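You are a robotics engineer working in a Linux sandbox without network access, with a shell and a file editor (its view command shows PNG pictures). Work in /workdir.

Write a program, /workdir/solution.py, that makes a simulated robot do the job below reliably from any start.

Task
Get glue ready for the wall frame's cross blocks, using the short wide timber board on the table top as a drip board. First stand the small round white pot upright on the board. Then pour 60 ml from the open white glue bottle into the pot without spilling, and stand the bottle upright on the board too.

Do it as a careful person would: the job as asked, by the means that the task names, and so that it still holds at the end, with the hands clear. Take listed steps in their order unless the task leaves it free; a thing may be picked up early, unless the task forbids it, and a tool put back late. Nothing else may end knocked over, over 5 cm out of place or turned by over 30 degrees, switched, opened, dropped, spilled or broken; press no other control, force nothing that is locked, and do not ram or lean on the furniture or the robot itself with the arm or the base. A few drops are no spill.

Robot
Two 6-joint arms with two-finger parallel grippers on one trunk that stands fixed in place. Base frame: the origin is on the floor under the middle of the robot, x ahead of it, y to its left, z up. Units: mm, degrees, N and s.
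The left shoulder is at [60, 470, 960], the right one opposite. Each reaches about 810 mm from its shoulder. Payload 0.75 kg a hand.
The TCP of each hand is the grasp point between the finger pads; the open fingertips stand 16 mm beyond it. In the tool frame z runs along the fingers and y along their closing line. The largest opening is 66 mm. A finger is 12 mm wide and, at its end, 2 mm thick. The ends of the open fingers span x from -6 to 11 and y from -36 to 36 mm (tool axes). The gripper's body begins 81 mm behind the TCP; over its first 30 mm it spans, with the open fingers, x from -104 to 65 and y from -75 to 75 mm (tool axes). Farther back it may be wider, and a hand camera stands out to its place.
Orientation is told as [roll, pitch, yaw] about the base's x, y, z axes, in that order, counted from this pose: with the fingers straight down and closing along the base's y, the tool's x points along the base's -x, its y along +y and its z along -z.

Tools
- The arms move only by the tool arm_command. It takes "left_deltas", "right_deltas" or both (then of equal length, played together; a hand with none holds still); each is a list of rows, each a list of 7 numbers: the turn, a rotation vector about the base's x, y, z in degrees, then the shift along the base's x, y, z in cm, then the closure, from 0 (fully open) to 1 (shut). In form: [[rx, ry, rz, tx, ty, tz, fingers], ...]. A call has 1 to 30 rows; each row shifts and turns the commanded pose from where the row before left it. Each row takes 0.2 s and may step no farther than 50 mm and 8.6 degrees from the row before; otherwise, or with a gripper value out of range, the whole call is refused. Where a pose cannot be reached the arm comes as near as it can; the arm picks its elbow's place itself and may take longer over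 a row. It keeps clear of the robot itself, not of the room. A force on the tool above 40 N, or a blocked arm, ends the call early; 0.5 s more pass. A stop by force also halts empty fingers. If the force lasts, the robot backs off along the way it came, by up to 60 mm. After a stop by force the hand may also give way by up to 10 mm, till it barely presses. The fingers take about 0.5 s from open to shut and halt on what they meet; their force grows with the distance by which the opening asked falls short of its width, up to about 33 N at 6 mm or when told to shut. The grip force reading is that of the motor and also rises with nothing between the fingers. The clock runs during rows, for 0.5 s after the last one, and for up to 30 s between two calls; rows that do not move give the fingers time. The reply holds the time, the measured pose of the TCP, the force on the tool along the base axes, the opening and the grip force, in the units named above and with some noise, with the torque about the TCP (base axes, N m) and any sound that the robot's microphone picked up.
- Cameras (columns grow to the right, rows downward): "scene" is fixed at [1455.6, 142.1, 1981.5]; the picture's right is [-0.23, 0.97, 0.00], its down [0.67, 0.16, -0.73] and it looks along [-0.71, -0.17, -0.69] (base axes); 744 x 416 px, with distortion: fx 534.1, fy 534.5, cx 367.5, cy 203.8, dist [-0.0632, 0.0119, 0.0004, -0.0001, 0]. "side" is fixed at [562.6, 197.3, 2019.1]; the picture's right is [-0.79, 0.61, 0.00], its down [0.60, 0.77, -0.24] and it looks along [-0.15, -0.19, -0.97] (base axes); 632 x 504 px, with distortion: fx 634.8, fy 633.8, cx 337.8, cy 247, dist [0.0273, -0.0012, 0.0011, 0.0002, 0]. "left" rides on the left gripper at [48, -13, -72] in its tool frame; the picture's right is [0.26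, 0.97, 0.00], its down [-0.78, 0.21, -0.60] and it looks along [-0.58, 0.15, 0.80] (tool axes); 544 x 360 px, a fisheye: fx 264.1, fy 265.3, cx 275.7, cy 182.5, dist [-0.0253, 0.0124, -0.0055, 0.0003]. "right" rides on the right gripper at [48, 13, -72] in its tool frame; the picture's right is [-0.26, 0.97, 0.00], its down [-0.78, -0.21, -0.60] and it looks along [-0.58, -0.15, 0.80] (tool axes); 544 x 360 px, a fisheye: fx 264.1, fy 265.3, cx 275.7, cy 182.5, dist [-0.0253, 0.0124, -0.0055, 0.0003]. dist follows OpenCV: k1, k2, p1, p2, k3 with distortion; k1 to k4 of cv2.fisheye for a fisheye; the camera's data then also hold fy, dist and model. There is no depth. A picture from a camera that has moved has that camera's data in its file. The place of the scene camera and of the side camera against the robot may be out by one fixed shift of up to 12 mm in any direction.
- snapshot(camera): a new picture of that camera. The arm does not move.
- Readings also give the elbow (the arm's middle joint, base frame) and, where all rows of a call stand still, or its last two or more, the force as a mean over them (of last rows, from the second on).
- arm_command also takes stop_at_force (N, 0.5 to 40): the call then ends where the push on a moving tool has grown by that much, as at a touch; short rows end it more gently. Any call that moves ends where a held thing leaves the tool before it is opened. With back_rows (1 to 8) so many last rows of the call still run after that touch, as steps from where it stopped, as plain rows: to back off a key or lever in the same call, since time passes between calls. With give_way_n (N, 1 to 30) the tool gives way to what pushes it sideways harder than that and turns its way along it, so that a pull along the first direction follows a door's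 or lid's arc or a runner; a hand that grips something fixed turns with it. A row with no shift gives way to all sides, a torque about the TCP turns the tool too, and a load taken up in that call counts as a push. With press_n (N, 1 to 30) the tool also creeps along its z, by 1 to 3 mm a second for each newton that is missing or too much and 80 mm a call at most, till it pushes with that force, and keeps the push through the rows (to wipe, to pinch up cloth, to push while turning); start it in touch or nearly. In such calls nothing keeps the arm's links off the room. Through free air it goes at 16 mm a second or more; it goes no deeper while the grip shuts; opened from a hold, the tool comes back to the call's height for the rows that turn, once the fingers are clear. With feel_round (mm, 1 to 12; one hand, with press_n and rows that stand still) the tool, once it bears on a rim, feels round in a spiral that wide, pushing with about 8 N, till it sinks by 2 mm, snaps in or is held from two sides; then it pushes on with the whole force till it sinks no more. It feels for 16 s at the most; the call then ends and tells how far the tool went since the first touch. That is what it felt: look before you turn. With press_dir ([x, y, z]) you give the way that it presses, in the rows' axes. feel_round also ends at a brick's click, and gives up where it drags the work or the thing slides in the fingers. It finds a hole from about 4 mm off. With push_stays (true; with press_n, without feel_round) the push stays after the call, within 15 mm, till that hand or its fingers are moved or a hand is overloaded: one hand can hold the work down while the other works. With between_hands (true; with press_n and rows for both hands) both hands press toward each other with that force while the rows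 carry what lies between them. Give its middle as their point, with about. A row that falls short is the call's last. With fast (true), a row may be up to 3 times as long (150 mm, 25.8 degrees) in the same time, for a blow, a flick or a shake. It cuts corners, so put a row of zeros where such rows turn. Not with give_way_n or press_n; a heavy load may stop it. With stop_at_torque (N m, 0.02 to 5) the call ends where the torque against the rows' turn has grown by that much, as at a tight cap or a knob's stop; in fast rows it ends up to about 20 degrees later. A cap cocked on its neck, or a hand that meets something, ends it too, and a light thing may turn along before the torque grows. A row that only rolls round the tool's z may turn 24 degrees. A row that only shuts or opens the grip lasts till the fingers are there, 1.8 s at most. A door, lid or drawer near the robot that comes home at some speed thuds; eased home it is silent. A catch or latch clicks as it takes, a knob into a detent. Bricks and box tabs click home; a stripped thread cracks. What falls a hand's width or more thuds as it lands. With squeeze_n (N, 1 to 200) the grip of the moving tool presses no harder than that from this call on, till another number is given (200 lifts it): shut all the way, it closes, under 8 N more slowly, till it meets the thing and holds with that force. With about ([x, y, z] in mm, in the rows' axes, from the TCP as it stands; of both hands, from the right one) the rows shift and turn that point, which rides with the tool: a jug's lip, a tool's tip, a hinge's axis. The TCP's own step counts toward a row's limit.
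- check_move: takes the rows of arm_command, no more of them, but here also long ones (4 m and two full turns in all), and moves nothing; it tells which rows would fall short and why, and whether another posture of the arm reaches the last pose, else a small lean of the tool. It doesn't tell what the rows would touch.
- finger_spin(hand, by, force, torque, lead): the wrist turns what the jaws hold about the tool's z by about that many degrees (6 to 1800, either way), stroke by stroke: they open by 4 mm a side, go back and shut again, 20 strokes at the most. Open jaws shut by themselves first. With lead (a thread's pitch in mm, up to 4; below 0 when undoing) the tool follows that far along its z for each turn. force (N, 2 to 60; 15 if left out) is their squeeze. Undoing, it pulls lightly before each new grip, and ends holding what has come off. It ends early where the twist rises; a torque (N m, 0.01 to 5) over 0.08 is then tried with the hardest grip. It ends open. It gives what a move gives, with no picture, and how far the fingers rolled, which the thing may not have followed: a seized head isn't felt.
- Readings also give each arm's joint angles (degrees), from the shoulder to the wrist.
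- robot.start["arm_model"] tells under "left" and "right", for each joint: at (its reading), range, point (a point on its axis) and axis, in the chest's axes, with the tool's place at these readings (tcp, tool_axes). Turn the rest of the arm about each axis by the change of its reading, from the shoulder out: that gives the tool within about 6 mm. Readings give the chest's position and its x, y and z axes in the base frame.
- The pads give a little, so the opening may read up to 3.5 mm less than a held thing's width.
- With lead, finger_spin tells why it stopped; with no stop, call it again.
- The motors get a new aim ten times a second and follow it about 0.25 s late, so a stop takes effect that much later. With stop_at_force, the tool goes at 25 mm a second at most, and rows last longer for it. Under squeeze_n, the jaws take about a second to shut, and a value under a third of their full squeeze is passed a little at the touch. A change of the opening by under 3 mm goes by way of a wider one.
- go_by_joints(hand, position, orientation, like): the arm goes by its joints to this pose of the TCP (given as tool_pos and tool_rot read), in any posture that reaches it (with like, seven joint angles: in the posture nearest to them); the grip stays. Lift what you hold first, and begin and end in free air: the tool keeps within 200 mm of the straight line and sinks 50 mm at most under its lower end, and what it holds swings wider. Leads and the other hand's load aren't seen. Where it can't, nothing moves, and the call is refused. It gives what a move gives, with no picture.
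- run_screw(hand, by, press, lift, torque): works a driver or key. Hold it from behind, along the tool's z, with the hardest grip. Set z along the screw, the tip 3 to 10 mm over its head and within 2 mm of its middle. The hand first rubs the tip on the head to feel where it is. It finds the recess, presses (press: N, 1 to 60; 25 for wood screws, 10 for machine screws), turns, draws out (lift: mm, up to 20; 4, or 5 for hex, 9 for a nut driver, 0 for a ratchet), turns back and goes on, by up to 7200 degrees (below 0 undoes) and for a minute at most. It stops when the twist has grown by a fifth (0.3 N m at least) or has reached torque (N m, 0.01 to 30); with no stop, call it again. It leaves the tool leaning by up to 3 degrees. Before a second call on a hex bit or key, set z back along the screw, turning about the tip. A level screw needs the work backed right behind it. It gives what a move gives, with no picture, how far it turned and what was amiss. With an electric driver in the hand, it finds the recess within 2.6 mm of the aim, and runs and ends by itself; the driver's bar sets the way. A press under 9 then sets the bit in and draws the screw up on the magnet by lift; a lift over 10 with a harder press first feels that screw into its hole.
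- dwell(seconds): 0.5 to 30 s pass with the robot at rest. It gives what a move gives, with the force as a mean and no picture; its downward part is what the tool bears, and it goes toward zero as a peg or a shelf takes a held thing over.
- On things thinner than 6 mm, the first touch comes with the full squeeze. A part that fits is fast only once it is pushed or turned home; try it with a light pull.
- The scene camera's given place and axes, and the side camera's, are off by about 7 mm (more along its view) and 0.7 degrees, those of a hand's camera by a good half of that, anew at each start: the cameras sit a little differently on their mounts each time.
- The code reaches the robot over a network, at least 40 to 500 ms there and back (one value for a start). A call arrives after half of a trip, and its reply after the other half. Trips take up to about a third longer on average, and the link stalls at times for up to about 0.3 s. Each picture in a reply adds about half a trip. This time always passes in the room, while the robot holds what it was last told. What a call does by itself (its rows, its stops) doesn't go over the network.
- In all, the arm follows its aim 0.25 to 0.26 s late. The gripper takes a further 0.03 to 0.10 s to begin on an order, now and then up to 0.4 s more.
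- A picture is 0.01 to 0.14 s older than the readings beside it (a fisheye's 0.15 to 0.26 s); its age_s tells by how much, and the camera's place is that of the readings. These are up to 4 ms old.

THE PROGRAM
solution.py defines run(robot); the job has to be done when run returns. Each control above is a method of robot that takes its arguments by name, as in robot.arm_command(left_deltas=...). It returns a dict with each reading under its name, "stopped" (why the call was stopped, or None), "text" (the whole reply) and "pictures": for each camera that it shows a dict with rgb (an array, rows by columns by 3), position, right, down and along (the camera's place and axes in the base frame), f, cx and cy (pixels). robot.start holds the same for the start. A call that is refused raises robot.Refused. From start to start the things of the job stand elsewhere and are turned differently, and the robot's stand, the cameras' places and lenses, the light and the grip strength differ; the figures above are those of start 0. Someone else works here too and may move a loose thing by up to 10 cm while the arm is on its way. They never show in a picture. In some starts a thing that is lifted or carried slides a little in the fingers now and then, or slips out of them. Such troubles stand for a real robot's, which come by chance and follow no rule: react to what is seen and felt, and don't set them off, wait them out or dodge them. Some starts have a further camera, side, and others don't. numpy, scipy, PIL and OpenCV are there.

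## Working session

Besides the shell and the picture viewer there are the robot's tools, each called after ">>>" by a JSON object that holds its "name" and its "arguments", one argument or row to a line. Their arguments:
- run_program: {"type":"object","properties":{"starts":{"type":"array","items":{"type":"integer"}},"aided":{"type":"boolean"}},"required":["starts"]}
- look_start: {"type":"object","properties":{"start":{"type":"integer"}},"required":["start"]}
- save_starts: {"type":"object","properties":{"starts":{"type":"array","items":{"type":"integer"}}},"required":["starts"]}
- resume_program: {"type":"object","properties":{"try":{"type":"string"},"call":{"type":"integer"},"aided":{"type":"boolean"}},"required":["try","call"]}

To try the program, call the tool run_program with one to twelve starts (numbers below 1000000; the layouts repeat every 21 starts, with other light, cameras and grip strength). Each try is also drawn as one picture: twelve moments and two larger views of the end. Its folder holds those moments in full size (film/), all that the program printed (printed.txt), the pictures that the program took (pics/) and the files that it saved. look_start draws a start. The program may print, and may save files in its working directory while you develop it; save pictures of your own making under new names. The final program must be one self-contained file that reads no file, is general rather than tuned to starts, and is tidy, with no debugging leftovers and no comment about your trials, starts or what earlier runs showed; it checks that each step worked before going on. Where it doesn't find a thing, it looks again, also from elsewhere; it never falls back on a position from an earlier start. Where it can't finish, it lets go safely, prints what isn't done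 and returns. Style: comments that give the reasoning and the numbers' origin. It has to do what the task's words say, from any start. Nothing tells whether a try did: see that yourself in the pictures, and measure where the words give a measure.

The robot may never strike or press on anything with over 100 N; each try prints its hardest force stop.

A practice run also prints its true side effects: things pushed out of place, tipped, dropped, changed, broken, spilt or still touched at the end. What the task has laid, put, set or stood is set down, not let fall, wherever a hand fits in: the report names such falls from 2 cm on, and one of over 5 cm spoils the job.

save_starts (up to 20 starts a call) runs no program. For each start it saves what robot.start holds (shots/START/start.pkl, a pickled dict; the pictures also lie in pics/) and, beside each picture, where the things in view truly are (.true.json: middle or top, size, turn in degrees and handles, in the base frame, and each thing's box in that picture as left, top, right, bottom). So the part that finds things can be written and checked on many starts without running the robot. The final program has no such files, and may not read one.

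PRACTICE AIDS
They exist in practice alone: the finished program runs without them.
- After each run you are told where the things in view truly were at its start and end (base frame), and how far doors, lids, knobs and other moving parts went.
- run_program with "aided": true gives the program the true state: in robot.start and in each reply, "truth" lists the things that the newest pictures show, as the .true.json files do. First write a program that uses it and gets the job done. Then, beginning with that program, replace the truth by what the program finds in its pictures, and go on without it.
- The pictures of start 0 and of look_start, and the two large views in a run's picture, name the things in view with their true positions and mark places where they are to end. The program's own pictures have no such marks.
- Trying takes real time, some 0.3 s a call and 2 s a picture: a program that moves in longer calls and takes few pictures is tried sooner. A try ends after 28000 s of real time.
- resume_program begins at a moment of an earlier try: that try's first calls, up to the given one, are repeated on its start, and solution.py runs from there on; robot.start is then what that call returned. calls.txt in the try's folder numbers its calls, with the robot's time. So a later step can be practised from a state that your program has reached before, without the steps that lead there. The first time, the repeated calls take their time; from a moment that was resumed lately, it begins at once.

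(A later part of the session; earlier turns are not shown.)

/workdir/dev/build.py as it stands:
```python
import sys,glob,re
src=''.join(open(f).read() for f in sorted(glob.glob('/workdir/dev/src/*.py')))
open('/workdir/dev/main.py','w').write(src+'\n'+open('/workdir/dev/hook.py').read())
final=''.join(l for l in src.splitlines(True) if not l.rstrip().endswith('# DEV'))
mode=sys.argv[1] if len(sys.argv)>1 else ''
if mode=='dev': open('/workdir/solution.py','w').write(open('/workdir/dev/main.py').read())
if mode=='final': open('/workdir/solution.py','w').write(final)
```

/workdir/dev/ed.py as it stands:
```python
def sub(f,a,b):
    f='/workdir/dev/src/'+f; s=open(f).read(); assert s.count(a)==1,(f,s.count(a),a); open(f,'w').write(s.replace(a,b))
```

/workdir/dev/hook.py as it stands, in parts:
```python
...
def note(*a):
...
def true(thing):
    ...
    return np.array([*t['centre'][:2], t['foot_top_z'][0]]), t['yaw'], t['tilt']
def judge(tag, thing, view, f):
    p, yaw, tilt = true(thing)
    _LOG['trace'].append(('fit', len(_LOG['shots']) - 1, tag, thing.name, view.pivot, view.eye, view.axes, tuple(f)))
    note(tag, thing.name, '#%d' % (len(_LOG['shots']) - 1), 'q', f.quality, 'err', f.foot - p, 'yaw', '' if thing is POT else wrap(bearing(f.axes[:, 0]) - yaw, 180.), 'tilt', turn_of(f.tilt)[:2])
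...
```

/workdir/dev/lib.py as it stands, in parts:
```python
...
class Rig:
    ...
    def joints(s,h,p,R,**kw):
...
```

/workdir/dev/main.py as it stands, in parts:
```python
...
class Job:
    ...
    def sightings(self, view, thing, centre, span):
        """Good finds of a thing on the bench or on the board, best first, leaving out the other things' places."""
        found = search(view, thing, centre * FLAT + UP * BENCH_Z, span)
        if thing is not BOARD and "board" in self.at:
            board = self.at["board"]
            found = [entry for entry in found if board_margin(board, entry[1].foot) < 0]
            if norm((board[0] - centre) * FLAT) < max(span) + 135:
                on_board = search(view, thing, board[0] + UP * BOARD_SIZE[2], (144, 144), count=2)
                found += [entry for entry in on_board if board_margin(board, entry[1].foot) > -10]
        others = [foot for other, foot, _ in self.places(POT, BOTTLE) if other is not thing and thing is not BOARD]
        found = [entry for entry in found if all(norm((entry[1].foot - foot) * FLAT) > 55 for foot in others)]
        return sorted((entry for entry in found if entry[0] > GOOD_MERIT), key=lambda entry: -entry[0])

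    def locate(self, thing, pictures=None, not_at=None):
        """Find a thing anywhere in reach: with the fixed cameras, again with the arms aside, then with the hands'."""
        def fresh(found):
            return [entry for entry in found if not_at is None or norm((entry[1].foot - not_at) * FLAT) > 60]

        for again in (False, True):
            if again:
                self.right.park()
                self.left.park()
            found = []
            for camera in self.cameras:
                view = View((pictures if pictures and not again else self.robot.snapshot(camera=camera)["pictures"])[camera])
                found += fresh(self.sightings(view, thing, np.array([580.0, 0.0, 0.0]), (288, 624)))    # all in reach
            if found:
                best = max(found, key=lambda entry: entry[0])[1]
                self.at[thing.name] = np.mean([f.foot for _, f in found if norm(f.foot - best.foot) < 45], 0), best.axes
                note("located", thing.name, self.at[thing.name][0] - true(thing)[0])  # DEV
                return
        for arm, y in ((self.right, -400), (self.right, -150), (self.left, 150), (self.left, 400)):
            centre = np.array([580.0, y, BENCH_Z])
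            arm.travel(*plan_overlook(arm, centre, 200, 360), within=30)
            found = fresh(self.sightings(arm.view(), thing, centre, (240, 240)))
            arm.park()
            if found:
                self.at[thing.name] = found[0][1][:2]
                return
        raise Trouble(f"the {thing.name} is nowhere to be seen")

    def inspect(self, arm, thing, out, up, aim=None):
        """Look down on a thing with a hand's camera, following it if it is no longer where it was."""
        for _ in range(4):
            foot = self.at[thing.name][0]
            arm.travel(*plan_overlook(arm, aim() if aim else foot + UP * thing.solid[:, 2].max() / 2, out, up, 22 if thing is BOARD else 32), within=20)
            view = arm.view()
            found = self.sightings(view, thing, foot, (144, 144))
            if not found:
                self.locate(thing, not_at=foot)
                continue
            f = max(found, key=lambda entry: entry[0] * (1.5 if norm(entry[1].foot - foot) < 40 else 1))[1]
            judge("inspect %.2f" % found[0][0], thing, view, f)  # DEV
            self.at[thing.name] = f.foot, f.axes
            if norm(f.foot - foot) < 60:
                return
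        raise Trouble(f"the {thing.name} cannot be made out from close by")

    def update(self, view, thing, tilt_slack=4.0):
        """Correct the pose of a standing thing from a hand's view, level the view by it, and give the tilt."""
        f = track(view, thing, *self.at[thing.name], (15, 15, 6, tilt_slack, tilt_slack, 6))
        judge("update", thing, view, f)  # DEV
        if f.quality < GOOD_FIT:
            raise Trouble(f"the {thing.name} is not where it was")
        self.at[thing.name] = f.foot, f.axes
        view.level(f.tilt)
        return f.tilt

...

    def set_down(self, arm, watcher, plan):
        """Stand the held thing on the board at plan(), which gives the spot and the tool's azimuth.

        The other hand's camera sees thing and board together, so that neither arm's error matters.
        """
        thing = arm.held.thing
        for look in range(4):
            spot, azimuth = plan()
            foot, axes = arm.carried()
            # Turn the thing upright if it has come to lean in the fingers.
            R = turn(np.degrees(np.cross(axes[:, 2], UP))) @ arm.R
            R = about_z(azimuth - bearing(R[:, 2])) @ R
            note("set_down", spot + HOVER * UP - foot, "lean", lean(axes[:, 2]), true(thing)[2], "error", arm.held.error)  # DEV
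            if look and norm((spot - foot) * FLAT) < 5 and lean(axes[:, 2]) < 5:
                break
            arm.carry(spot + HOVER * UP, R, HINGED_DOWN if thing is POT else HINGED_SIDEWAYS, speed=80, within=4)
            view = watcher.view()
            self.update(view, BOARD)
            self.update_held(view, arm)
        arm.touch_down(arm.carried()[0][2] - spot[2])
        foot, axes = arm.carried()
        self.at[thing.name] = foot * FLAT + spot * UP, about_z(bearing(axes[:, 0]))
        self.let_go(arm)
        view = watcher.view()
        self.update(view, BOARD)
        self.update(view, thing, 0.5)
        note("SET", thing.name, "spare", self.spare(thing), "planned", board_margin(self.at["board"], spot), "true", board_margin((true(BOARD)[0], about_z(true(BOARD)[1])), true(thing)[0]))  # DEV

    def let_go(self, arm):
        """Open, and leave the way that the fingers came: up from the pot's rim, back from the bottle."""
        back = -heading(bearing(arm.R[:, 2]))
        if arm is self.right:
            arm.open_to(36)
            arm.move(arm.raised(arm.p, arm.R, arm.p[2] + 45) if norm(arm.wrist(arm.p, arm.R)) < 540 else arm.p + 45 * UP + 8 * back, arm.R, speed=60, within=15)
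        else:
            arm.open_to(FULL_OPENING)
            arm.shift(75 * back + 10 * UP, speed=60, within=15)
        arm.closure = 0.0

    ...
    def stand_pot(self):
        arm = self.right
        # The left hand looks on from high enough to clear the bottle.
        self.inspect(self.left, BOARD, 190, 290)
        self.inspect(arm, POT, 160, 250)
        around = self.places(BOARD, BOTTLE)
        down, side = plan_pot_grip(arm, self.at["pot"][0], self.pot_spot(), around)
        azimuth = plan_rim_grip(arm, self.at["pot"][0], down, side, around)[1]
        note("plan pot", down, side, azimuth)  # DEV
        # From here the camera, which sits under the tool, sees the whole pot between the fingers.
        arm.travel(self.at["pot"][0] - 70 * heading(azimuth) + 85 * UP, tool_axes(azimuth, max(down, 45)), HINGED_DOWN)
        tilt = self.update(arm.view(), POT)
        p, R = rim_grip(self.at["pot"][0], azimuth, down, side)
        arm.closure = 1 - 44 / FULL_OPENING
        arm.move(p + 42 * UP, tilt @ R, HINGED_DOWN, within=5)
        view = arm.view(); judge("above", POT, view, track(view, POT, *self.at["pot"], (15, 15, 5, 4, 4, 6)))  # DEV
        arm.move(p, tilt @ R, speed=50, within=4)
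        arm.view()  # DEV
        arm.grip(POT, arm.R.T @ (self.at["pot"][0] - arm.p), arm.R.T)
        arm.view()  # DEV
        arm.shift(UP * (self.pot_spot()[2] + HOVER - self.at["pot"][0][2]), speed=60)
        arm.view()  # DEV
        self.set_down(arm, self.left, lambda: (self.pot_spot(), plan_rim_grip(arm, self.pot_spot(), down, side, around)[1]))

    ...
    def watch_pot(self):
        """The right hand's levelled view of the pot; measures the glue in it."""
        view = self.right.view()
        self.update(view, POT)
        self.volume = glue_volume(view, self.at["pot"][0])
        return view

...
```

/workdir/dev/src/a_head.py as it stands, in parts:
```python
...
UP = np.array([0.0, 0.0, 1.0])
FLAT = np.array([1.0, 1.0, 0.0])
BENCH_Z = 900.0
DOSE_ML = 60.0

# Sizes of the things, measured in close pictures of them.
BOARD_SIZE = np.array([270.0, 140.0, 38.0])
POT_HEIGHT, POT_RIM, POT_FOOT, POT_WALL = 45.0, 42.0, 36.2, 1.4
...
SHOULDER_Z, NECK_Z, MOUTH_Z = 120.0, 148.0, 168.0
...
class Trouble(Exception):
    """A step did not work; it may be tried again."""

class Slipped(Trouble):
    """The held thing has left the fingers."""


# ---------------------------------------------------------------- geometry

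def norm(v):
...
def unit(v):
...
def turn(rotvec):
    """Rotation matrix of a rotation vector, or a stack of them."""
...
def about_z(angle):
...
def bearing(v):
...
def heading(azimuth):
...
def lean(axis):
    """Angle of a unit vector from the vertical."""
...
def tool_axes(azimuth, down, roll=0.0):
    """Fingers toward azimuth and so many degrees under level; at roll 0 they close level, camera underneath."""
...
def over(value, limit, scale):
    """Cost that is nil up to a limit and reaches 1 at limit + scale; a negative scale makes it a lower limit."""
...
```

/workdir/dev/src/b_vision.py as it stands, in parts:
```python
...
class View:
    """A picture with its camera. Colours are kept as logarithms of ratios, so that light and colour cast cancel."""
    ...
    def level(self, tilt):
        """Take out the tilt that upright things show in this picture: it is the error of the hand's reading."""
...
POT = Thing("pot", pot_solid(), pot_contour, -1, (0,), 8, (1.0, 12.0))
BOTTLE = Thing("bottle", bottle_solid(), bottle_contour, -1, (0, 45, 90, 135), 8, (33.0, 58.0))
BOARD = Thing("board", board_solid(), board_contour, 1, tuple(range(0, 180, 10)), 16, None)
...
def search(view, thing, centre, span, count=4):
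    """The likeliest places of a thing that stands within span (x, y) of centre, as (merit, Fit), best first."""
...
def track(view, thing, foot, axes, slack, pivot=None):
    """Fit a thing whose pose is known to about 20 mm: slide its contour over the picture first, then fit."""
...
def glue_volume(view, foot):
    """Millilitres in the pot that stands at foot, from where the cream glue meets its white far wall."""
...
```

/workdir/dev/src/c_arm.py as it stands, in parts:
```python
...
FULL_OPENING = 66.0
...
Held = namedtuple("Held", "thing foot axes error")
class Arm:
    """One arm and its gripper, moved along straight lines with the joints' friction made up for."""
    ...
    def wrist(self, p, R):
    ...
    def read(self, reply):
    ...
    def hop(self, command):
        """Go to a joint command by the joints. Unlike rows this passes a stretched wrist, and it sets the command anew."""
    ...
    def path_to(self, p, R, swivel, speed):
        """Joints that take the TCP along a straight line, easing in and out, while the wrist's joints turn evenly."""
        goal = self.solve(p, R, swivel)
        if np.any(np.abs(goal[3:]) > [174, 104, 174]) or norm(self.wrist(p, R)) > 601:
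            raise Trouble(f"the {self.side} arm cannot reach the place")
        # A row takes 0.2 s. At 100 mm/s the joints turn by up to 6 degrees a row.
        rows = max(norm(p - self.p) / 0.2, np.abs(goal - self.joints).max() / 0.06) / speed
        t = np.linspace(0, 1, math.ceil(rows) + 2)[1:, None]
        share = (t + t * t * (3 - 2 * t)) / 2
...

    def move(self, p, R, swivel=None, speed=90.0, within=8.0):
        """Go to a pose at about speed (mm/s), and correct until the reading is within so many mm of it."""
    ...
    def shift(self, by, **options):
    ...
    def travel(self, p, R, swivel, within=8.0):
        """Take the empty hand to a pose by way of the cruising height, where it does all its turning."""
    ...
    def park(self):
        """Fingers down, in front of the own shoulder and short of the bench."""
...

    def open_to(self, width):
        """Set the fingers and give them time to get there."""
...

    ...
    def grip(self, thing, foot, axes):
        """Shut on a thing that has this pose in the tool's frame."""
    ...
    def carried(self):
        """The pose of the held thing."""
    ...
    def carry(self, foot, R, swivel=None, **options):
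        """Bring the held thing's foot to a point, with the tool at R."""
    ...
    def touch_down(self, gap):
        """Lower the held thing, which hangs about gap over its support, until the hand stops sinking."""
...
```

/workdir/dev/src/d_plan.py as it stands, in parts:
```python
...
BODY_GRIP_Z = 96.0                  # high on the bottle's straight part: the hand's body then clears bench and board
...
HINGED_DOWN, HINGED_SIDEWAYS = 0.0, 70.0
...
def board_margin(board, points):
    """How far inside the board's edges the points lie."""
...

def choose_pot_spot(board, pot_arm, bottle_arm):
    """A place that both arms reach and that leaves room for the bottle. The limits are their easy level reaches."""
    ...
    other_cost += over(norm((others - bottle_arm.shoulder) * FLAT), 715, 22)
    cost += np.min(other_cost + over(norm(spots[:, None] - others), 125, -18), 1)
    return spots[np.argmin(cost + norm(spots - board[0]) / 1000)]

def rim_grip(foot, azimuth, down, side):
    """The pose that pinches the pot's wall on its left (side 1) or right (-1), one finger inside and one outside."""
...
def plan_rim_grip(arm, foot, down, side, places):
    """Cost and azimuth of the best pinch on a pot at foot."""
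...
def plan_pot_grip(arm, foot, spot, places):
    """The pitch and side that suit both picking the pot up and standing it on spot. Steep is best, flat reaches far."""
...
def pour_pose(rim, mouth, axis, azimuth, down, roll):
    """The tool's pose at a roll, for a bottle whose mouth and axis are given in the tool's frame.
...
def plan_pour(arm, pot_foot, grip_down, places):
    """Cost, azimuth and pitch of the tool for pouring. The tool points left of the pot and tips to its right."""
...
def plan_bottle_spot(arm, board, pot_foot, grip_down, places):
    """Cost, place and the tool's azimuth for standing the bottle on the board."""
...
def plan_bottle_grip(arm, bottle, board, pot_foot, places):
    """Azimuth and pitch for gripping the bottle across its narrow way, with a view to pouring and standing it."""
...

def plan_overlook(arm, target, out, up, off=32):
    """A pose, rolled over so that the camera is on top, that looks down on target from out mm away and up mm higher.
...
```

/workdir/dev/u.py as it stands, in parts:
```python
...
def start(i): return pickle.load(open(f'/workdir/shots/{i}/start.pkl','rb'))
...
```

View /workdir/dev/v.png

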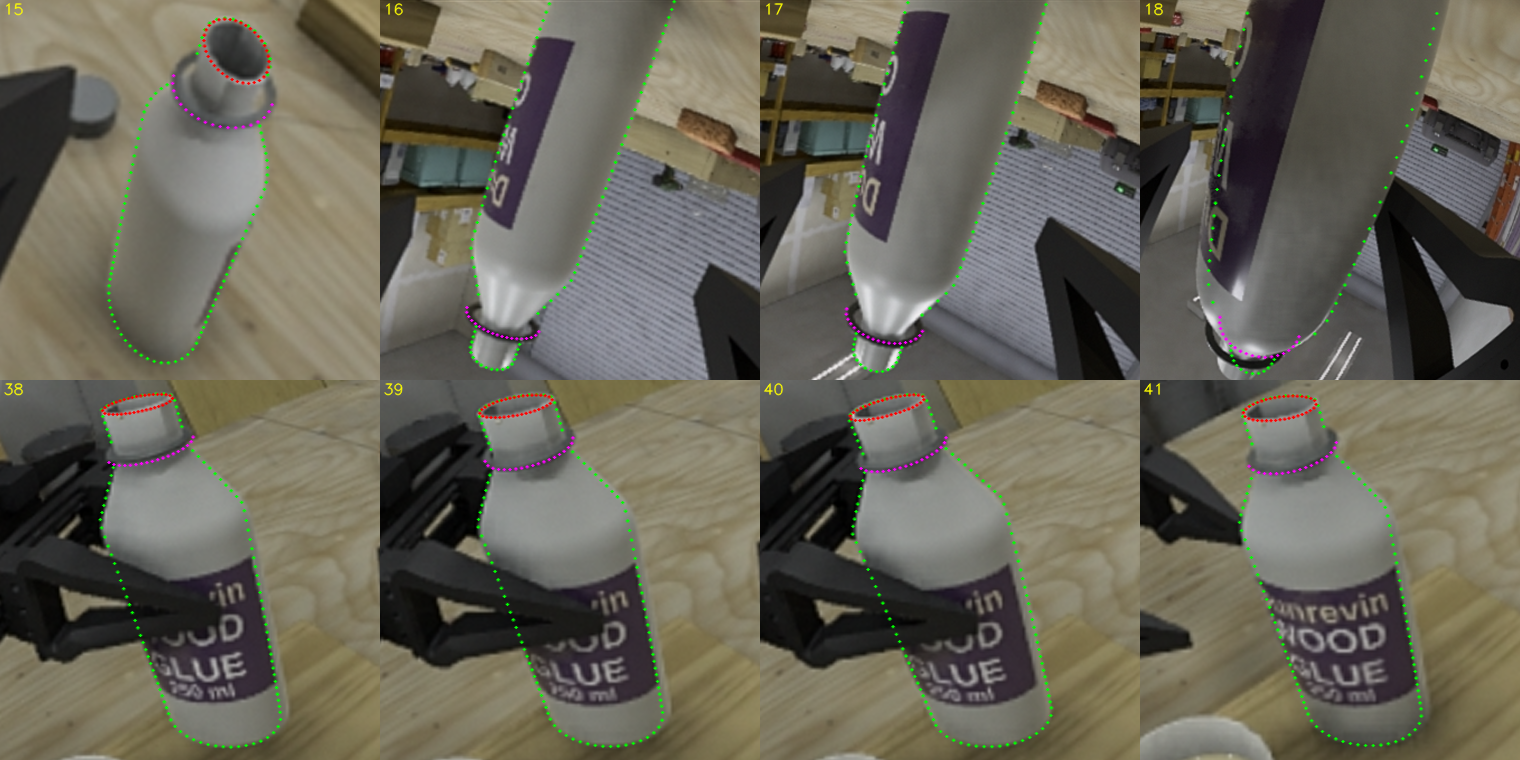

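```bash
cd /workdir/dev; python3 - <<'E'
from ed import sub
sub('a_head.py','''

class Slipped(Trouble):
    """The held thing has left the fingers."""
''','')
sub('c_arm.py',"        if np.any(np.abs(goal[3:]) > [174, 104, 174]) or norm(self.wrist(p, R)) > 601:","        if np.any(np.abs(goal[3:] - [0, 10.5, 0]) > [174, 114.5, 174]) or norm(self.wrist(p, R)) > 601:      # the joints' ranges")
E
cat > src/e_job.py <<'E'
# ---------------------------------------------------------------- the job

# Search merit and fit quality: true finds score about 0.3 to 0.5 in both, look-alikes 0.2 at most.
GOOD_MERIT, GOOD_FIT = 0.14, 0.22
BOARD_Z = BENCH_Z + BOARD_SIZE[2]
HOVER = 28.0            # things are carried this far over the board: the hands are read up to 15 mm off in height
ML_PER_DEGREE = 13.0    # near level, the glue's surface in the bottle is 150 by 64 mm and swings about the lip
ENOUGH_ML = DOSE_ML - 2


def raised_off_bench(foot):
    return foot[2] > (BENCH_Z + BOARD_Z) / 2


class Job:
    def __init__(self, robot):
        self.robot = robot
        self.right, self.left = Arm(robot, "right"), Arm(robot, "left")
        self.cameras = [camera for camera in ("scene", "side") if camera in robot.start["pictures"]]
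        self.at = {}            # the poses of the standing things, by name
        self.refuted = []       # (name, place) where a close look found nothing
        self.origin = {}        # for each arm, the pose to which it lifted its thing, and by how much
        self.pot_grip = None    # the tool's pitch and the side of the rim
        self.bottle_pitch = None
        self.volume = 0.0
        self.undone = ["the pot is not on the board", "the glue is not poured", "the bottle is not on the board"]

    def places(self, *things):
        return [(thing, *self.at[thing.name]) for thing in things if thing.name in self.at]

    # Looking.

    def sightings(self, view, thing, centre, span):
        """Good finds of a thing on the bench or on the board, best first, leaving out the other things' places."""
        found = search(view, thing, centre * FLAT + UP * BENCH_Z, span)
        if thing is not BOARD:
            board = self.at["board"]
            found = [entry for entry in found if board_margin(board, entry[1].foot) < 0]
            if norm((board[0] - centre) * FLAT) < max(span) + 135:
                on_board = search(view, thing, board[0] + UP * BOARD_SIZE[2], (144, 144), count=2)
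                found += [entry for entry in on_board if board_margin(board, entry[1].foot) > -10]
            for other, foot, _ in self.places(POT, BOTTLE):
                found = [entry for entry in found if other is thing or norm((entry[1].foot - foot) * FLAT) > 55]
        return sorted((entry for entry in found if entry[0] > GOOD_MERIT), key=lambda entry: -entry[0])

    def locate(self, views, thing):
        """Find a thing anywhere in reach: in the fixed cameras' views, or else with the free hands' cameras."""
        found = [entry for view in views for entry in self.sightings(view, thing, np.array([580.0, 0, 0]), (288, 624))]
        for name, place in self.refuted:
            found = [entry for entry in found if name != thing.name or norm((entry[1].foot - place) * FLAT) > 40]
        for arm, y in ((self.right, -150), (self.left, 150), (self.right, -400), (self.left, 400)):
            if not found and not arm.held:
                centre = np.array([580.0, y, BENCH_Z])
                arm.travel(*plan_overlook(arm, centre, 200, 360, 22), within=30)
                found = self.sightings(arm.view(), thing, centre, (240, 240))
                arm.park()
        if not found:
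            raise Trouble(f"the {thing.name} is nowhere to be seen")
        best = max(found, key=lambda entry: entry[0])[1]
        self.at[thing.name] = np.mean([f.foot for _, f in found if norm(f.foot - best.foot) < 35], 0), best.axes
        note("located", thing.name, self.at[thing.name][0] - true(thing)[0], [round(m, 2) for m, _ in found])  # DEV

    def survey(self):
        """Find everything that is not in a hand, afresh."""
        views = [View(self.robot.snapshot(camera=camera)["pictures"][camera]) for camera in self.cameras]
        self.at = {}
        for thing, in_hand in ((BOARD, None), (POT, self.right.held), (BOTTLE, self.left.held)):
            if not in_hand:
                self.locate(views, thing)

    def inspect(self, arm, thing):
        """Look down on a thing with a hand's camera, following it if it has been moved. Gives the levelled view."""
        for _ in range(3):
            foot = self.at[thing.name][0]
            # From high enough to clear the bottle.
            stance = (190, 290, 22) if thing is BOARD else (165, 250, 32)
            arm.travel(*plan_overlook(arm, foot + UP * thing.solid[:, 2].max() / 2, *stance), within=20)
            view = arm.view()
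            found = self.sightings(view, thing, foot, (144, 144))
            if not found:
                self.refuted.append((thing.name, foot))
                break
            f = max(found, key=lambda entry: entry[0] * (1.5 if norm(entry[1].foot - foot) < 40 else 1))[1]
            judge("inspect %s" % [round(m, 2) for m, _ in found], thing, view, f)  # DEV
            self.at[thing.name] = f.foot, f.axes
            if norm(f.foot - foot) < 60:
                view.level(f.tilt)
                return view
        raise Trouble(f"the {thing.name} cannot be made out from close by")

    def update(self, view, thing, tilt_slack=4.0):
        """Correct the pose of a standing thing from a hand's view, level the view by it, and give the tilt."""
        f = track(view, thing, *self.at[thing.name], (15, 15, 6, tilt_slack, tilt_slack, 6))
        judge("update", thing, view, f)  # DEV
        if f.quality < GOOD_FIT:
            raise Trouble(f"the {thing.name} is not where it was")
        self.at[thing.name] = f.foot, f.axes
        view.level(f.tilt)
        return f.tilt

    @staticmethod
    def update_held(view, arm):
        """Correct the pose of a held thing from the other hand's levelled view. Tells whether it was seen."""
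        foot, axes = arm.carried()
        f = track(view, arm.held.thing, foot, axes, (12, 12, 10, 5, 5, 8), pivot=arm.p + arm.held.error)
        judge("held", arm.held.thing, view, f, arm.p + arm.held.error)  # DEV
        if f.quality < GOOD_FIT:
            return False
        in_tool = arm.R.T @ f.tilt
        arm.held = Held(arm.held.thing, in_tool @ arm.R @ arm.held.foot, in_tool @ f.axes,
                        arm.held.error + f.tilt @ (f.foot - foot))
        return True

    def stands_on_board(self, thing, view=None):
        """Whether a thing stands upright with its whole foot on the board, in a view that is levelled by the board."""
        if thing.name not in self.at or not raised_off_bench(self.at[thing.name][0]):
            return False
        self.update(view or self.inspect(self.right, BOARD), thing, 0.5)
        foot, axes = self.at[thing.name]
        spare = board_margin(self.at["board"], foot + thing.solid[thing.solid[:, 2] == 0] @ axes.T).min()
        note("STANDS", thing.name, "spare", spare, "true margin", board_margin((true(BOARD)[0], about_z(true(BOARD)[1])), true(thing)[0]))  # DEV
        return spare > -3       # the fits are good to about that much

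    # Taking up and setting down.

    def take_up(self, arm, thing, foot, axes):
        """Shut on a thing that has this pose in the tool's frame, and lift it to the carrying height."""
        arm.grip(thing, foot, axes)
        rise = HOVER + (0 if raised_off_bench(self.at.pop(thing.name)[0]) else BOARD_SIZE[2])
        self.origin[arm] = (arm.p + rise * UP, arm.R, arm.joints[3]), rise
        arm.shift(rise * UP, speed=60)

    def put_back(self, arm):
        """Stand the held thing where it came from."""
        pose, rise = self.origin[arm]
        arm.move(*pose, speed=60, within=5)
        arm.touch_down(rise)
        self.let_go(arm)

    def let_go(self, arm):
        """Open, and leave the way that the fingers came: up from the pot's rim, back from the bottle."""
        back = -heading(bearing(arm.R[:, 2]))
        if arm is self.right:
            arm.open_to(36)     # wider, and the inner finger would meet the wall as the pot narrows
            arm.shift(45 * UP + 8 * back * (norm(arm.wrist(arm.p, arm.R)) > 540), speed=60, within=15)
        else:
            arm.open_to(FULL_OPENING)
            arm.shift(75 * back + 10 * UP, speed=60, within=15)
        arm.closure = 0.0

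    def set_down(self, arm, watcher, plan):
        """Stand the held thing on the board at plan(), which gives the spot and the tool's azimuth.

        The other hand's camera sees thing and board together, so that neither arm's error matters.
        """
        thing, seen = arm.held.thing, False
        for _ in range(5):
            spot, azimuth = plan()
            foot, axes = arm.carried()
            note("set_down", spot + HOVER * UP - foot, "lean", lean(axes[:, 2]), true(thing)[2], "error", arm.held.error, "margin", board_margin(self.at["board"], spot))  # DEV
            if seen and norm((spot - foot) * FLAT) < 6 and lean(axes[:, 2]) < 5:
                break
            # Turn the thing upright if it has come to lean in the fingers.
            R = turn(np.degrees(np.cross(axes[:, 2], UP))) @ arm.R
            R = about_z(azimuth - bearing(R[:, 2])) @ R
            arm.carry(spot + HOVER * UP, R, HINGED_DOWN if thing is POT else HINGED_SIDEWAYS, speed=80, within=4)
            view = watcher.view()
            self.update(view, BOARD)
            seen = self.update_held(view, arm)
        arm.touch_down(arm.carried()[0][2] - spot[2])
        foot, axes = arm.carried()
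        self.at[thing.name] = foot * FLAT + spot * UP, about_z(bearing(axes[:, 0]))
        self.let_go(arm)
        view = watcher.view()
        self.update(view, BOARD)
        if not self.stands_on_board(thing, view):
            raise Trouble(f"the {thing.name} stands over the board's edge")

    # The pot.

    def pot_spot(self):
        return choose_pot_spot(self.at["board"], self.right, self.left, self.places(BOTTLE))

    def pick_pot(self):
        arm, around = self.right, self.places(BOARD, BOTTLE)
        self.inspect(arm, POT)
        self.pot_grip = down, side = plan_pot_grip(arm, self.at["pot"][0], self.pot_spot(), around)
        azimuth = plan_rim_grip(arm, self.at["pot"][0], down, side, around)[1]
        note("plan pot", down, side, azimuth)  # DEV
        # From here the camera, which sits under the tool, sees the whole pot between the fingers.
        arm.travel(self.at["pot"][0] - 70 * heading(azimuth) + 85 * UP, tool_axes(azimuth, max(down, 45)), HINGED_DOWN)
        tilt = self.update(arm.view(), POT)
        p, R = rim_grip(self.at["pot"][0], azimuth, down, side)
        arm.closure = 1 - 44 / FULL_OPENING
        arm.move(p + 42 * UP, tilt @ R, HINGED_DOWN, within=5)
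        self.confirm(arm, POT)
        arm.move(p, tilt @ R, speed=50, within=4)
        arm.view()  # DEV
        self.take_up(arm, POT, arm.R.T @ (self.at["pot"][0] - arm.p), arm.R.T)

    def confirm(self, arm, thing):
        """A last look before the fingers go round a thing. So close, only a part of it shows: enough to tell if it is gone."""
        view = arm.view()
        f = track(view, thing, *self.at[thing.name], (15, 15, 5, 4, 4, 6))
        judge("confirm", thing, view, f)  # DEV
        if f.quality < 0.7 * GOOD_FIT or norm((f.foot - self.at[thing.name][0]) * FLAT) > 14:
            raise Trouble(f"the {thing.name} is not where it was")

    def stand_pot(self):
        if self.left.held:      # its camera is needed
            self.put_back(self.left)
        self.inspect(self.left, BOARD)
        if not self.right.held:
            self.pick_pot()

        def plan():
            return self.pot_spot(), plan_rim_grip(self.right, self.pot_spot(), *self.pot_grip, self.places(BOARD, BOTTLE))[1]

        self.set_down(self.right, self.left, plan)

    # The bottle.

    def pick_bottle(self):
        arm = self.left
        self.inspect(arm, BOTTLE)
        azimuth, down = plan_bottle_grip(arm, self.at["bottle"], self.at["board"], self.at["pot"][0], self.places(BOARD, POT))
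        self.bottle_pitch, R = down, tool_axes(azimuth, down)
        arm.travel(self.at["bottle"][0] + BODY_GRIP_Z * UP - 110 * heading(azimuth), R, HINGED_SIDEWAYS)
        for back in (60, -2):       # at 60 mm the fingertips are still short of the bottle
            tilt = self.update(arm.view(), BOTTLE)
            arm.move(self.at["bottle"][0] + BODY_GRIP_Z * UP - back * heading(azimuth), tilt @ R, speed=50, within=4)
        arm.view()  # DEV
        # The fingers centre the bottle and turn its long axis their way.
        self.take_up(arm, BOTTLE, R.T @ (self.at["bottle"][0] - arm.p) * [1, 0, 1], R.T @ about_z(azimuth))

    def stand_bottle(self):
        arm = self.left
        if not arm.held:
            self.pick_bottle()

        def plan():
            return plan_bottle_spot(arm, self.at["board"], self.at["pot"][0], self.bottle_pitch, self.places(BOARD, POT))[1:]

        self.right.travel(*plan_overlook(self.right, plan()[0] + 80 * UP, 230, 190, 32), within=20)
        view = self.right.view()
        self.update(view, BOARD)
        self.update(view, POT, 0.5)
        self.set_down(arm, self.right, plan)

    # The glue.

    def watch_pot(self):
        """The right hand's levelled view of the pot; measures the glue in it."""
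        view = self.right.view()
        self.update(view, POT)
        self.volume = glue_volume(view, self.at["pot"][0])
        return view

    def pouring_pose(self, aim, roll):
        held = self.left.held
        axis = held.axes[:, 2]
        return pour_pose(self.at["pot"][0] + POT_HEIGHT * UP - held.error, held.foot + MOUTH_Z * axis, axis, *aim, roll)

    def mouth_offset(self):
        """How far the bottle's mouth is from its place, which is 10 mm short of the pot's middle."""
        foot, axes = self.left.carried()
        return (foot + MOUTH_Z * axes[:, 2] + 10 * unit(axes[:, 2] * FLAT) - self.at["pot"][0]) * FLAT

    def tip_until_it_runs(self, aim):
        """Tip the bottle step by step, keeping its mouth over the pot, until the glue in the pot grows."""
        arm, before, roll, doubts = self.left, self.volume, 62.0, 0     # a full bottle would begin to run at about 68
        while True:
            arm.move(*self.pouring_pose(aim, roll), speed=50, within=5)
            seen = self.update_held(self.watch_pot(), arm)
            tilt = lean(arm.carried()[1][:, 2])
            note("roll", roll, "tilt", tilt, true(BOTTLE)[2], "mouth", self.mouth_offset(), "error", arm.held.error, "ml", self.volume)  # DEV
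            if self.volume > before + (2 if before else 0):
                return
            if seen and norm(self.mouth_offset()) < 12:
                # Steps near level are kept to half a dose. Toward the bottle's last glue there is no such risk.
                roll, doubts = roll + (6.0 if tilt < 72 else 2.3), 0
            else:
                doubts += 1
            if doubts > 3:
                raise Trouble("the bottle's mouth cannot be seen over the pot")
            if roll > 125:
                raise Trouble("no glue comes out of the bottle")

    def dose(self):
        """Pour in pulses, beginning with the bottle just running.

        Falling glue heaps up in the pot and hides 5 to 10 ml, so the bottle is tipped back for each measurement.
        A pulse lets out a good half of what stands over the lip; the rest is allowed for in the next one.
        """
        arm, last = self.left, self.measured
        depth = arm.tipping()
        for _ in range(16):
            arm.roll(depth - 9 - arm.tipping(), 5.0)
            self.robot.dwell(seconds=0.8)
            seen = self.update_held(self.watch_pot(), arm)
            missing, gained = DOSE_ML - self.volume, max(self.volume - last, 0)
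            note("ML", self.volume, "depth", depth, "mouth", self.mouth_offset())  # DEV
            if self.volume > ENOUGH_ML:
                return
            if seen and norm(self.mouth_offset()) > 12:     # the bottle has slid in the fingers
                arm.shift(-self.mouth_offset(), speed=40, within=4)
            # Never more than 5 ml too much stands over the lip, so even runny glue cannot overshoot by more.
            depth += np.clip((min(1.6 * missing, missing + 5) - 0.8 * gained) / ML_PER_DEGREE, -1.5, 2.3)
            last = self.volume
            arm.roll(depth - arm.tipping(), 2.0)
            note("pulse", arm.tipping(), true(BOTTLE)[2])  # DEV
            self.robot.dwell(seconds=1.5)
        raise Trouble("no more glue comes out of the bottle")

    def pour(self):
        arm = self.left
        if not arm.held:
            self.pick_bottle()
        self.right.travel(*plan_overlook(self.right, self.at["pot"][0] + 50 * UP, 135, 165, 32))
        self.watch_pot()
        self.measured = self.volume
        if self.volume > ENOUGH_ML:
            return
        aim = plan_pour(arm, self.at["pot"][0], self.bottle_pitch, self.places(BOARD, POT))[1:]
        beside = self.at["pot"][0] + 120 * heading(aim[0] + 90) + HOVER * UP, tool_axes(aim[0], self.bottle_pitch)
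        arm.carry(*beside, HINGED_SIDEWAYS)
        try:
            self.tip_until_it_runs(aim)
            self.dose()
        finally:
            if arm.held:    # stop the glue first, and let the last drip fall into the pot
                arm.roll(min(62 - arm.tipping(), 0), 6.0)
                arm.carry(*beside, speed=60, within=12)

    # The whole.

    def do_what_is_left(self):
        self.survey()
        if not self.stands_on_board(POT):
            self.stand_pot()
        self.undone = ["the glue is not poured", "the bottle is not on the board"]
        if self.volume <= ENOUGH_ML:
            self.pour()
        self.undone = ["the bottle is not on the board"]
        if not self.stands_on_board(BOTTLE):
            self.stand_bottle()
        self.undone = ["the hands are not clear"]
        self.clear_hands()
        self.undone = []

    def clear_hands(self):
        """Take the hands out of the way: a loaded one back over where its load came from, an empty one home."""
        for arm in (self.left, self.right):
            if arm.held:
                arm.move(*self.origin[arm][0], speed=60, within=15)
            else:
                if arm.closure > 0.9 or arm.p[2] < BENCH_Z + 140:
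                    self.let_go(arm)
                arm.closure = 0.0
                arm.park()


def run(robot):
    job = Job(robot)
    for attempt in range(7):
        try:
            if attempt:
                job.clear_hands()
            else:       # this makes the commanded poses known
                job.left.hop(job.left.joints)
                job.right.hop(job.right.joints)
            job.do_what_is_left()
            print(f"Done: pot and bottle stand on the board, with {job.volume:.0f} ml of glue in the pot.")
            return
        except Trouble as trouble:
            print(f"Trouble: {trouble}.")
            note("TROUBLE", str(trouble))  # DEV
    for arm in (job.left, job.right):
        try:
            if arm.held:
                job.put_back(arm)
            arm.park()
        except Trouble as trouble:
            print(f"Trouble: {trouble}.")
    print("Not done:", "; ".join(job.undone) + ".")
E
python3 - <<'E'
from ed import sub
sub('c_arm.py','''    def open_to(self, width):''','''    def tipping(self):
        """How far the tool is rolled to its right about its fingers, from closing level with the camera underneath."""
        return np.degrees(np.arctan2(self.R[2, 1], -self.R[2, 0]))

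    def open_to(self, width):''')
sub('d_plan.py','def plan_overlook(arm, target, out, up, off=32):','def plan_overlook(arm, target, out, up, off):')
sub('d_plan.py','def choose_pot_spot(board, pot_arm, bottle_arm):','def choose_pot_spot(board, pot_arm, bottle_arm, places):')
sub('d_plan.py',"""    cost += np.min(other_cost""","""    cost += sum(over(norm((spots - foot) * FLAT), 100, -6) for _, foot, _ in places)
    cost += np.min(other_cost""")
s=open('hook.py').read()
s=s.replace("def judge(tag, thing, view, f):","def judge(tag, thing, view, f, pivot=None):").replace("view.axes, tuple(f)))","view.axes, tuple(f), pivot))")
open('hook.py','w').write(s)
E
python3 build.py dev; python3 -c "
from u import *
class A: pass
for az,d,r in ((10,15,70),(-40,25,95),(0,5,-20)):
    a=A(); a.R=M.tool_axes(az,d,r); print(M.Arm.tipping(a))"
```

```text
70.0
95.0
-19.999999999999996
```

```bash
cd /workdir/dev; python3 - <<'E'
from ed import sub
sub('e_job.py',"""        beside = self.at["pot"][0] + 120 * heading(aim[0] + 90) + HOVER * UP, tool_axes(aim[0], self.bottle_pitch)
""","""        # The foot dips by 15 mm on the way between upright and tipped.
        beside = self.at["pot"][0] + 120 * heading(aim[0] + 90) + (HOVER + 15) * UP, tool_axes(aim[0], self.bottle_pitch)
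""")
E
python3 build.py dev
```

```text
(no output)
```

>>> {"name": "run_program", "arguments": {
  "starts": [0,1,2],
  "aided": true
}}

```text
start 0: the program ran to its end; ended at 500 s after 158 calls; force stops 0; side effects: none; picture: runs/018_start0/film.png
truly, at the start (base frame, mm): glue pot middle [571.0, -217.0, 923.0], turned -109.0 degrees; dusty timber offcut middle [592.0, 133.0, 919.0], turned 16.0 degrees; glue bottle middle [527.0, 301.0, 984.0], turned 109.0 degrees
truly, at the end (base frame, mm): glue pot middle [518.0, 84.0, 961.0], turned -145.0 degrees; dusty timber offcut middle [592.0, 133.0, 919.0], turned 16.0 degrees; glue bottle middle [527.0, 301.0, 984.0], turned 109.0 degrees
truly, parts that move: clamp screw turns from 0 (shut) to 5400 (open) degrees: 0 at the start, 0 to 0 on the way, 0 at the end; clamp pad slides from 0 (shut) to 60 (open) mm: 0 at the start, 0 to 0 on the way, 0 at the end
Trouble: the bottle is not where it was.
Trouble: the board cannot be made out from close by.
Trouble: the board cannot be made out from close by.
Trouble: the board is nowhere to be seen.
Trouble: the board cannot be made out from close by.
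Trouble: the board is nowhere to be seen.
Trouble: the board is nowhere to be seen.
Not done: the glue is not poured; the bottle is not on the board.

start 1: the program ran to its end; ended at 490 s after 209 calls; force stops 0; side effects: none; picture: runs/018_start1/film.png
truly, at the start (base frame, mm): glue pot middle [628.0, -324.0, 923.0], turned 37.0 degrees; dusty timber offcut middle [568.0, -49.0, 919.0], turned -20.0 degrees; glue bottle middle [527.0, 220.0, 984.0], turned -114.0 degrees
truly, at the end (base frame, mm): glue pot middle [493.0, -30.0, 961.0], turned 39.0 degrees; dusty timber offcut middle [568.0, -49.0, 919.0], turned -20.0 degrees; glue bottle middle [579.0, -72.0, 1022.0], turned -77.0 degrees
truly, parts that move: clamp screw turns from 0 (shut) to 5400 (open) degrees: 0 at the start, 0 to 0 on the way, 0 at the end; clamp pad slides from 0 (shut) to 60 (open) mm: 0 at the start, 0 to 0 on the way, 0 at the end
Trouble: the pot is not where it was.
Trouble: the bottle stands over the board's edge.
Trouble: the board cannot be made out from close by.
Trouble: the board cannot be made out from close by.
Trouble: the board cannot be made out from close by.
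Trouble: the board cannot be made out from close by.
Trouble: the board cannot be made out from close by.
Not done: the bottle is not on the board.

start 2: the program ran to its end; ended at 365 s after 164 calls; force stops 0; side effects: none; picture: runs/018_start2/film.png
truly, at the start (base frame, mm): glue pot middle [588.0, -177.0, 923.0], turned -85.0 degrees; dusty timber offcut middle [527.0, 65.0, 919.0], turned 98.0 degrees; glue bottle middle [593.0, 402.0, 984.0], turned -72.0 degrees
truly, at the end (base frame, mm): glue pot middle [544.0, 10.0, 961.0], turned -63.0 degrees; dusty timber offcut middle [527.0, 65.0, 919.0], turned 98.0 degrees; glue bottle middle [599.0, 406.0, 984.0], turned -52.0 degrees
truly, parts that move: clamp screw turns from 0 (shut) to 5400 (open) degrees: 0 at the start, 0 to 0 on the way, 0 at the end; clamp pad slides from 0 (shut) to 60 (open) mm: 0 at the start, 0 to 0 on the way, 0 at the end
Trouble: the pot is not where it was.
Trouble: the bottle's mouth cannot be seen over the pot.
Trouble: the board is nowhere to be seen.
Trouble: the board is nowhere to be seen.
Trouble: the board is nowhere to be seen.
Trouble: the board is nowhere to be seen.
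Trouble: the board is nowhere to be seen.
Not done: the glue is not poured; the bottle is not on the board.
```

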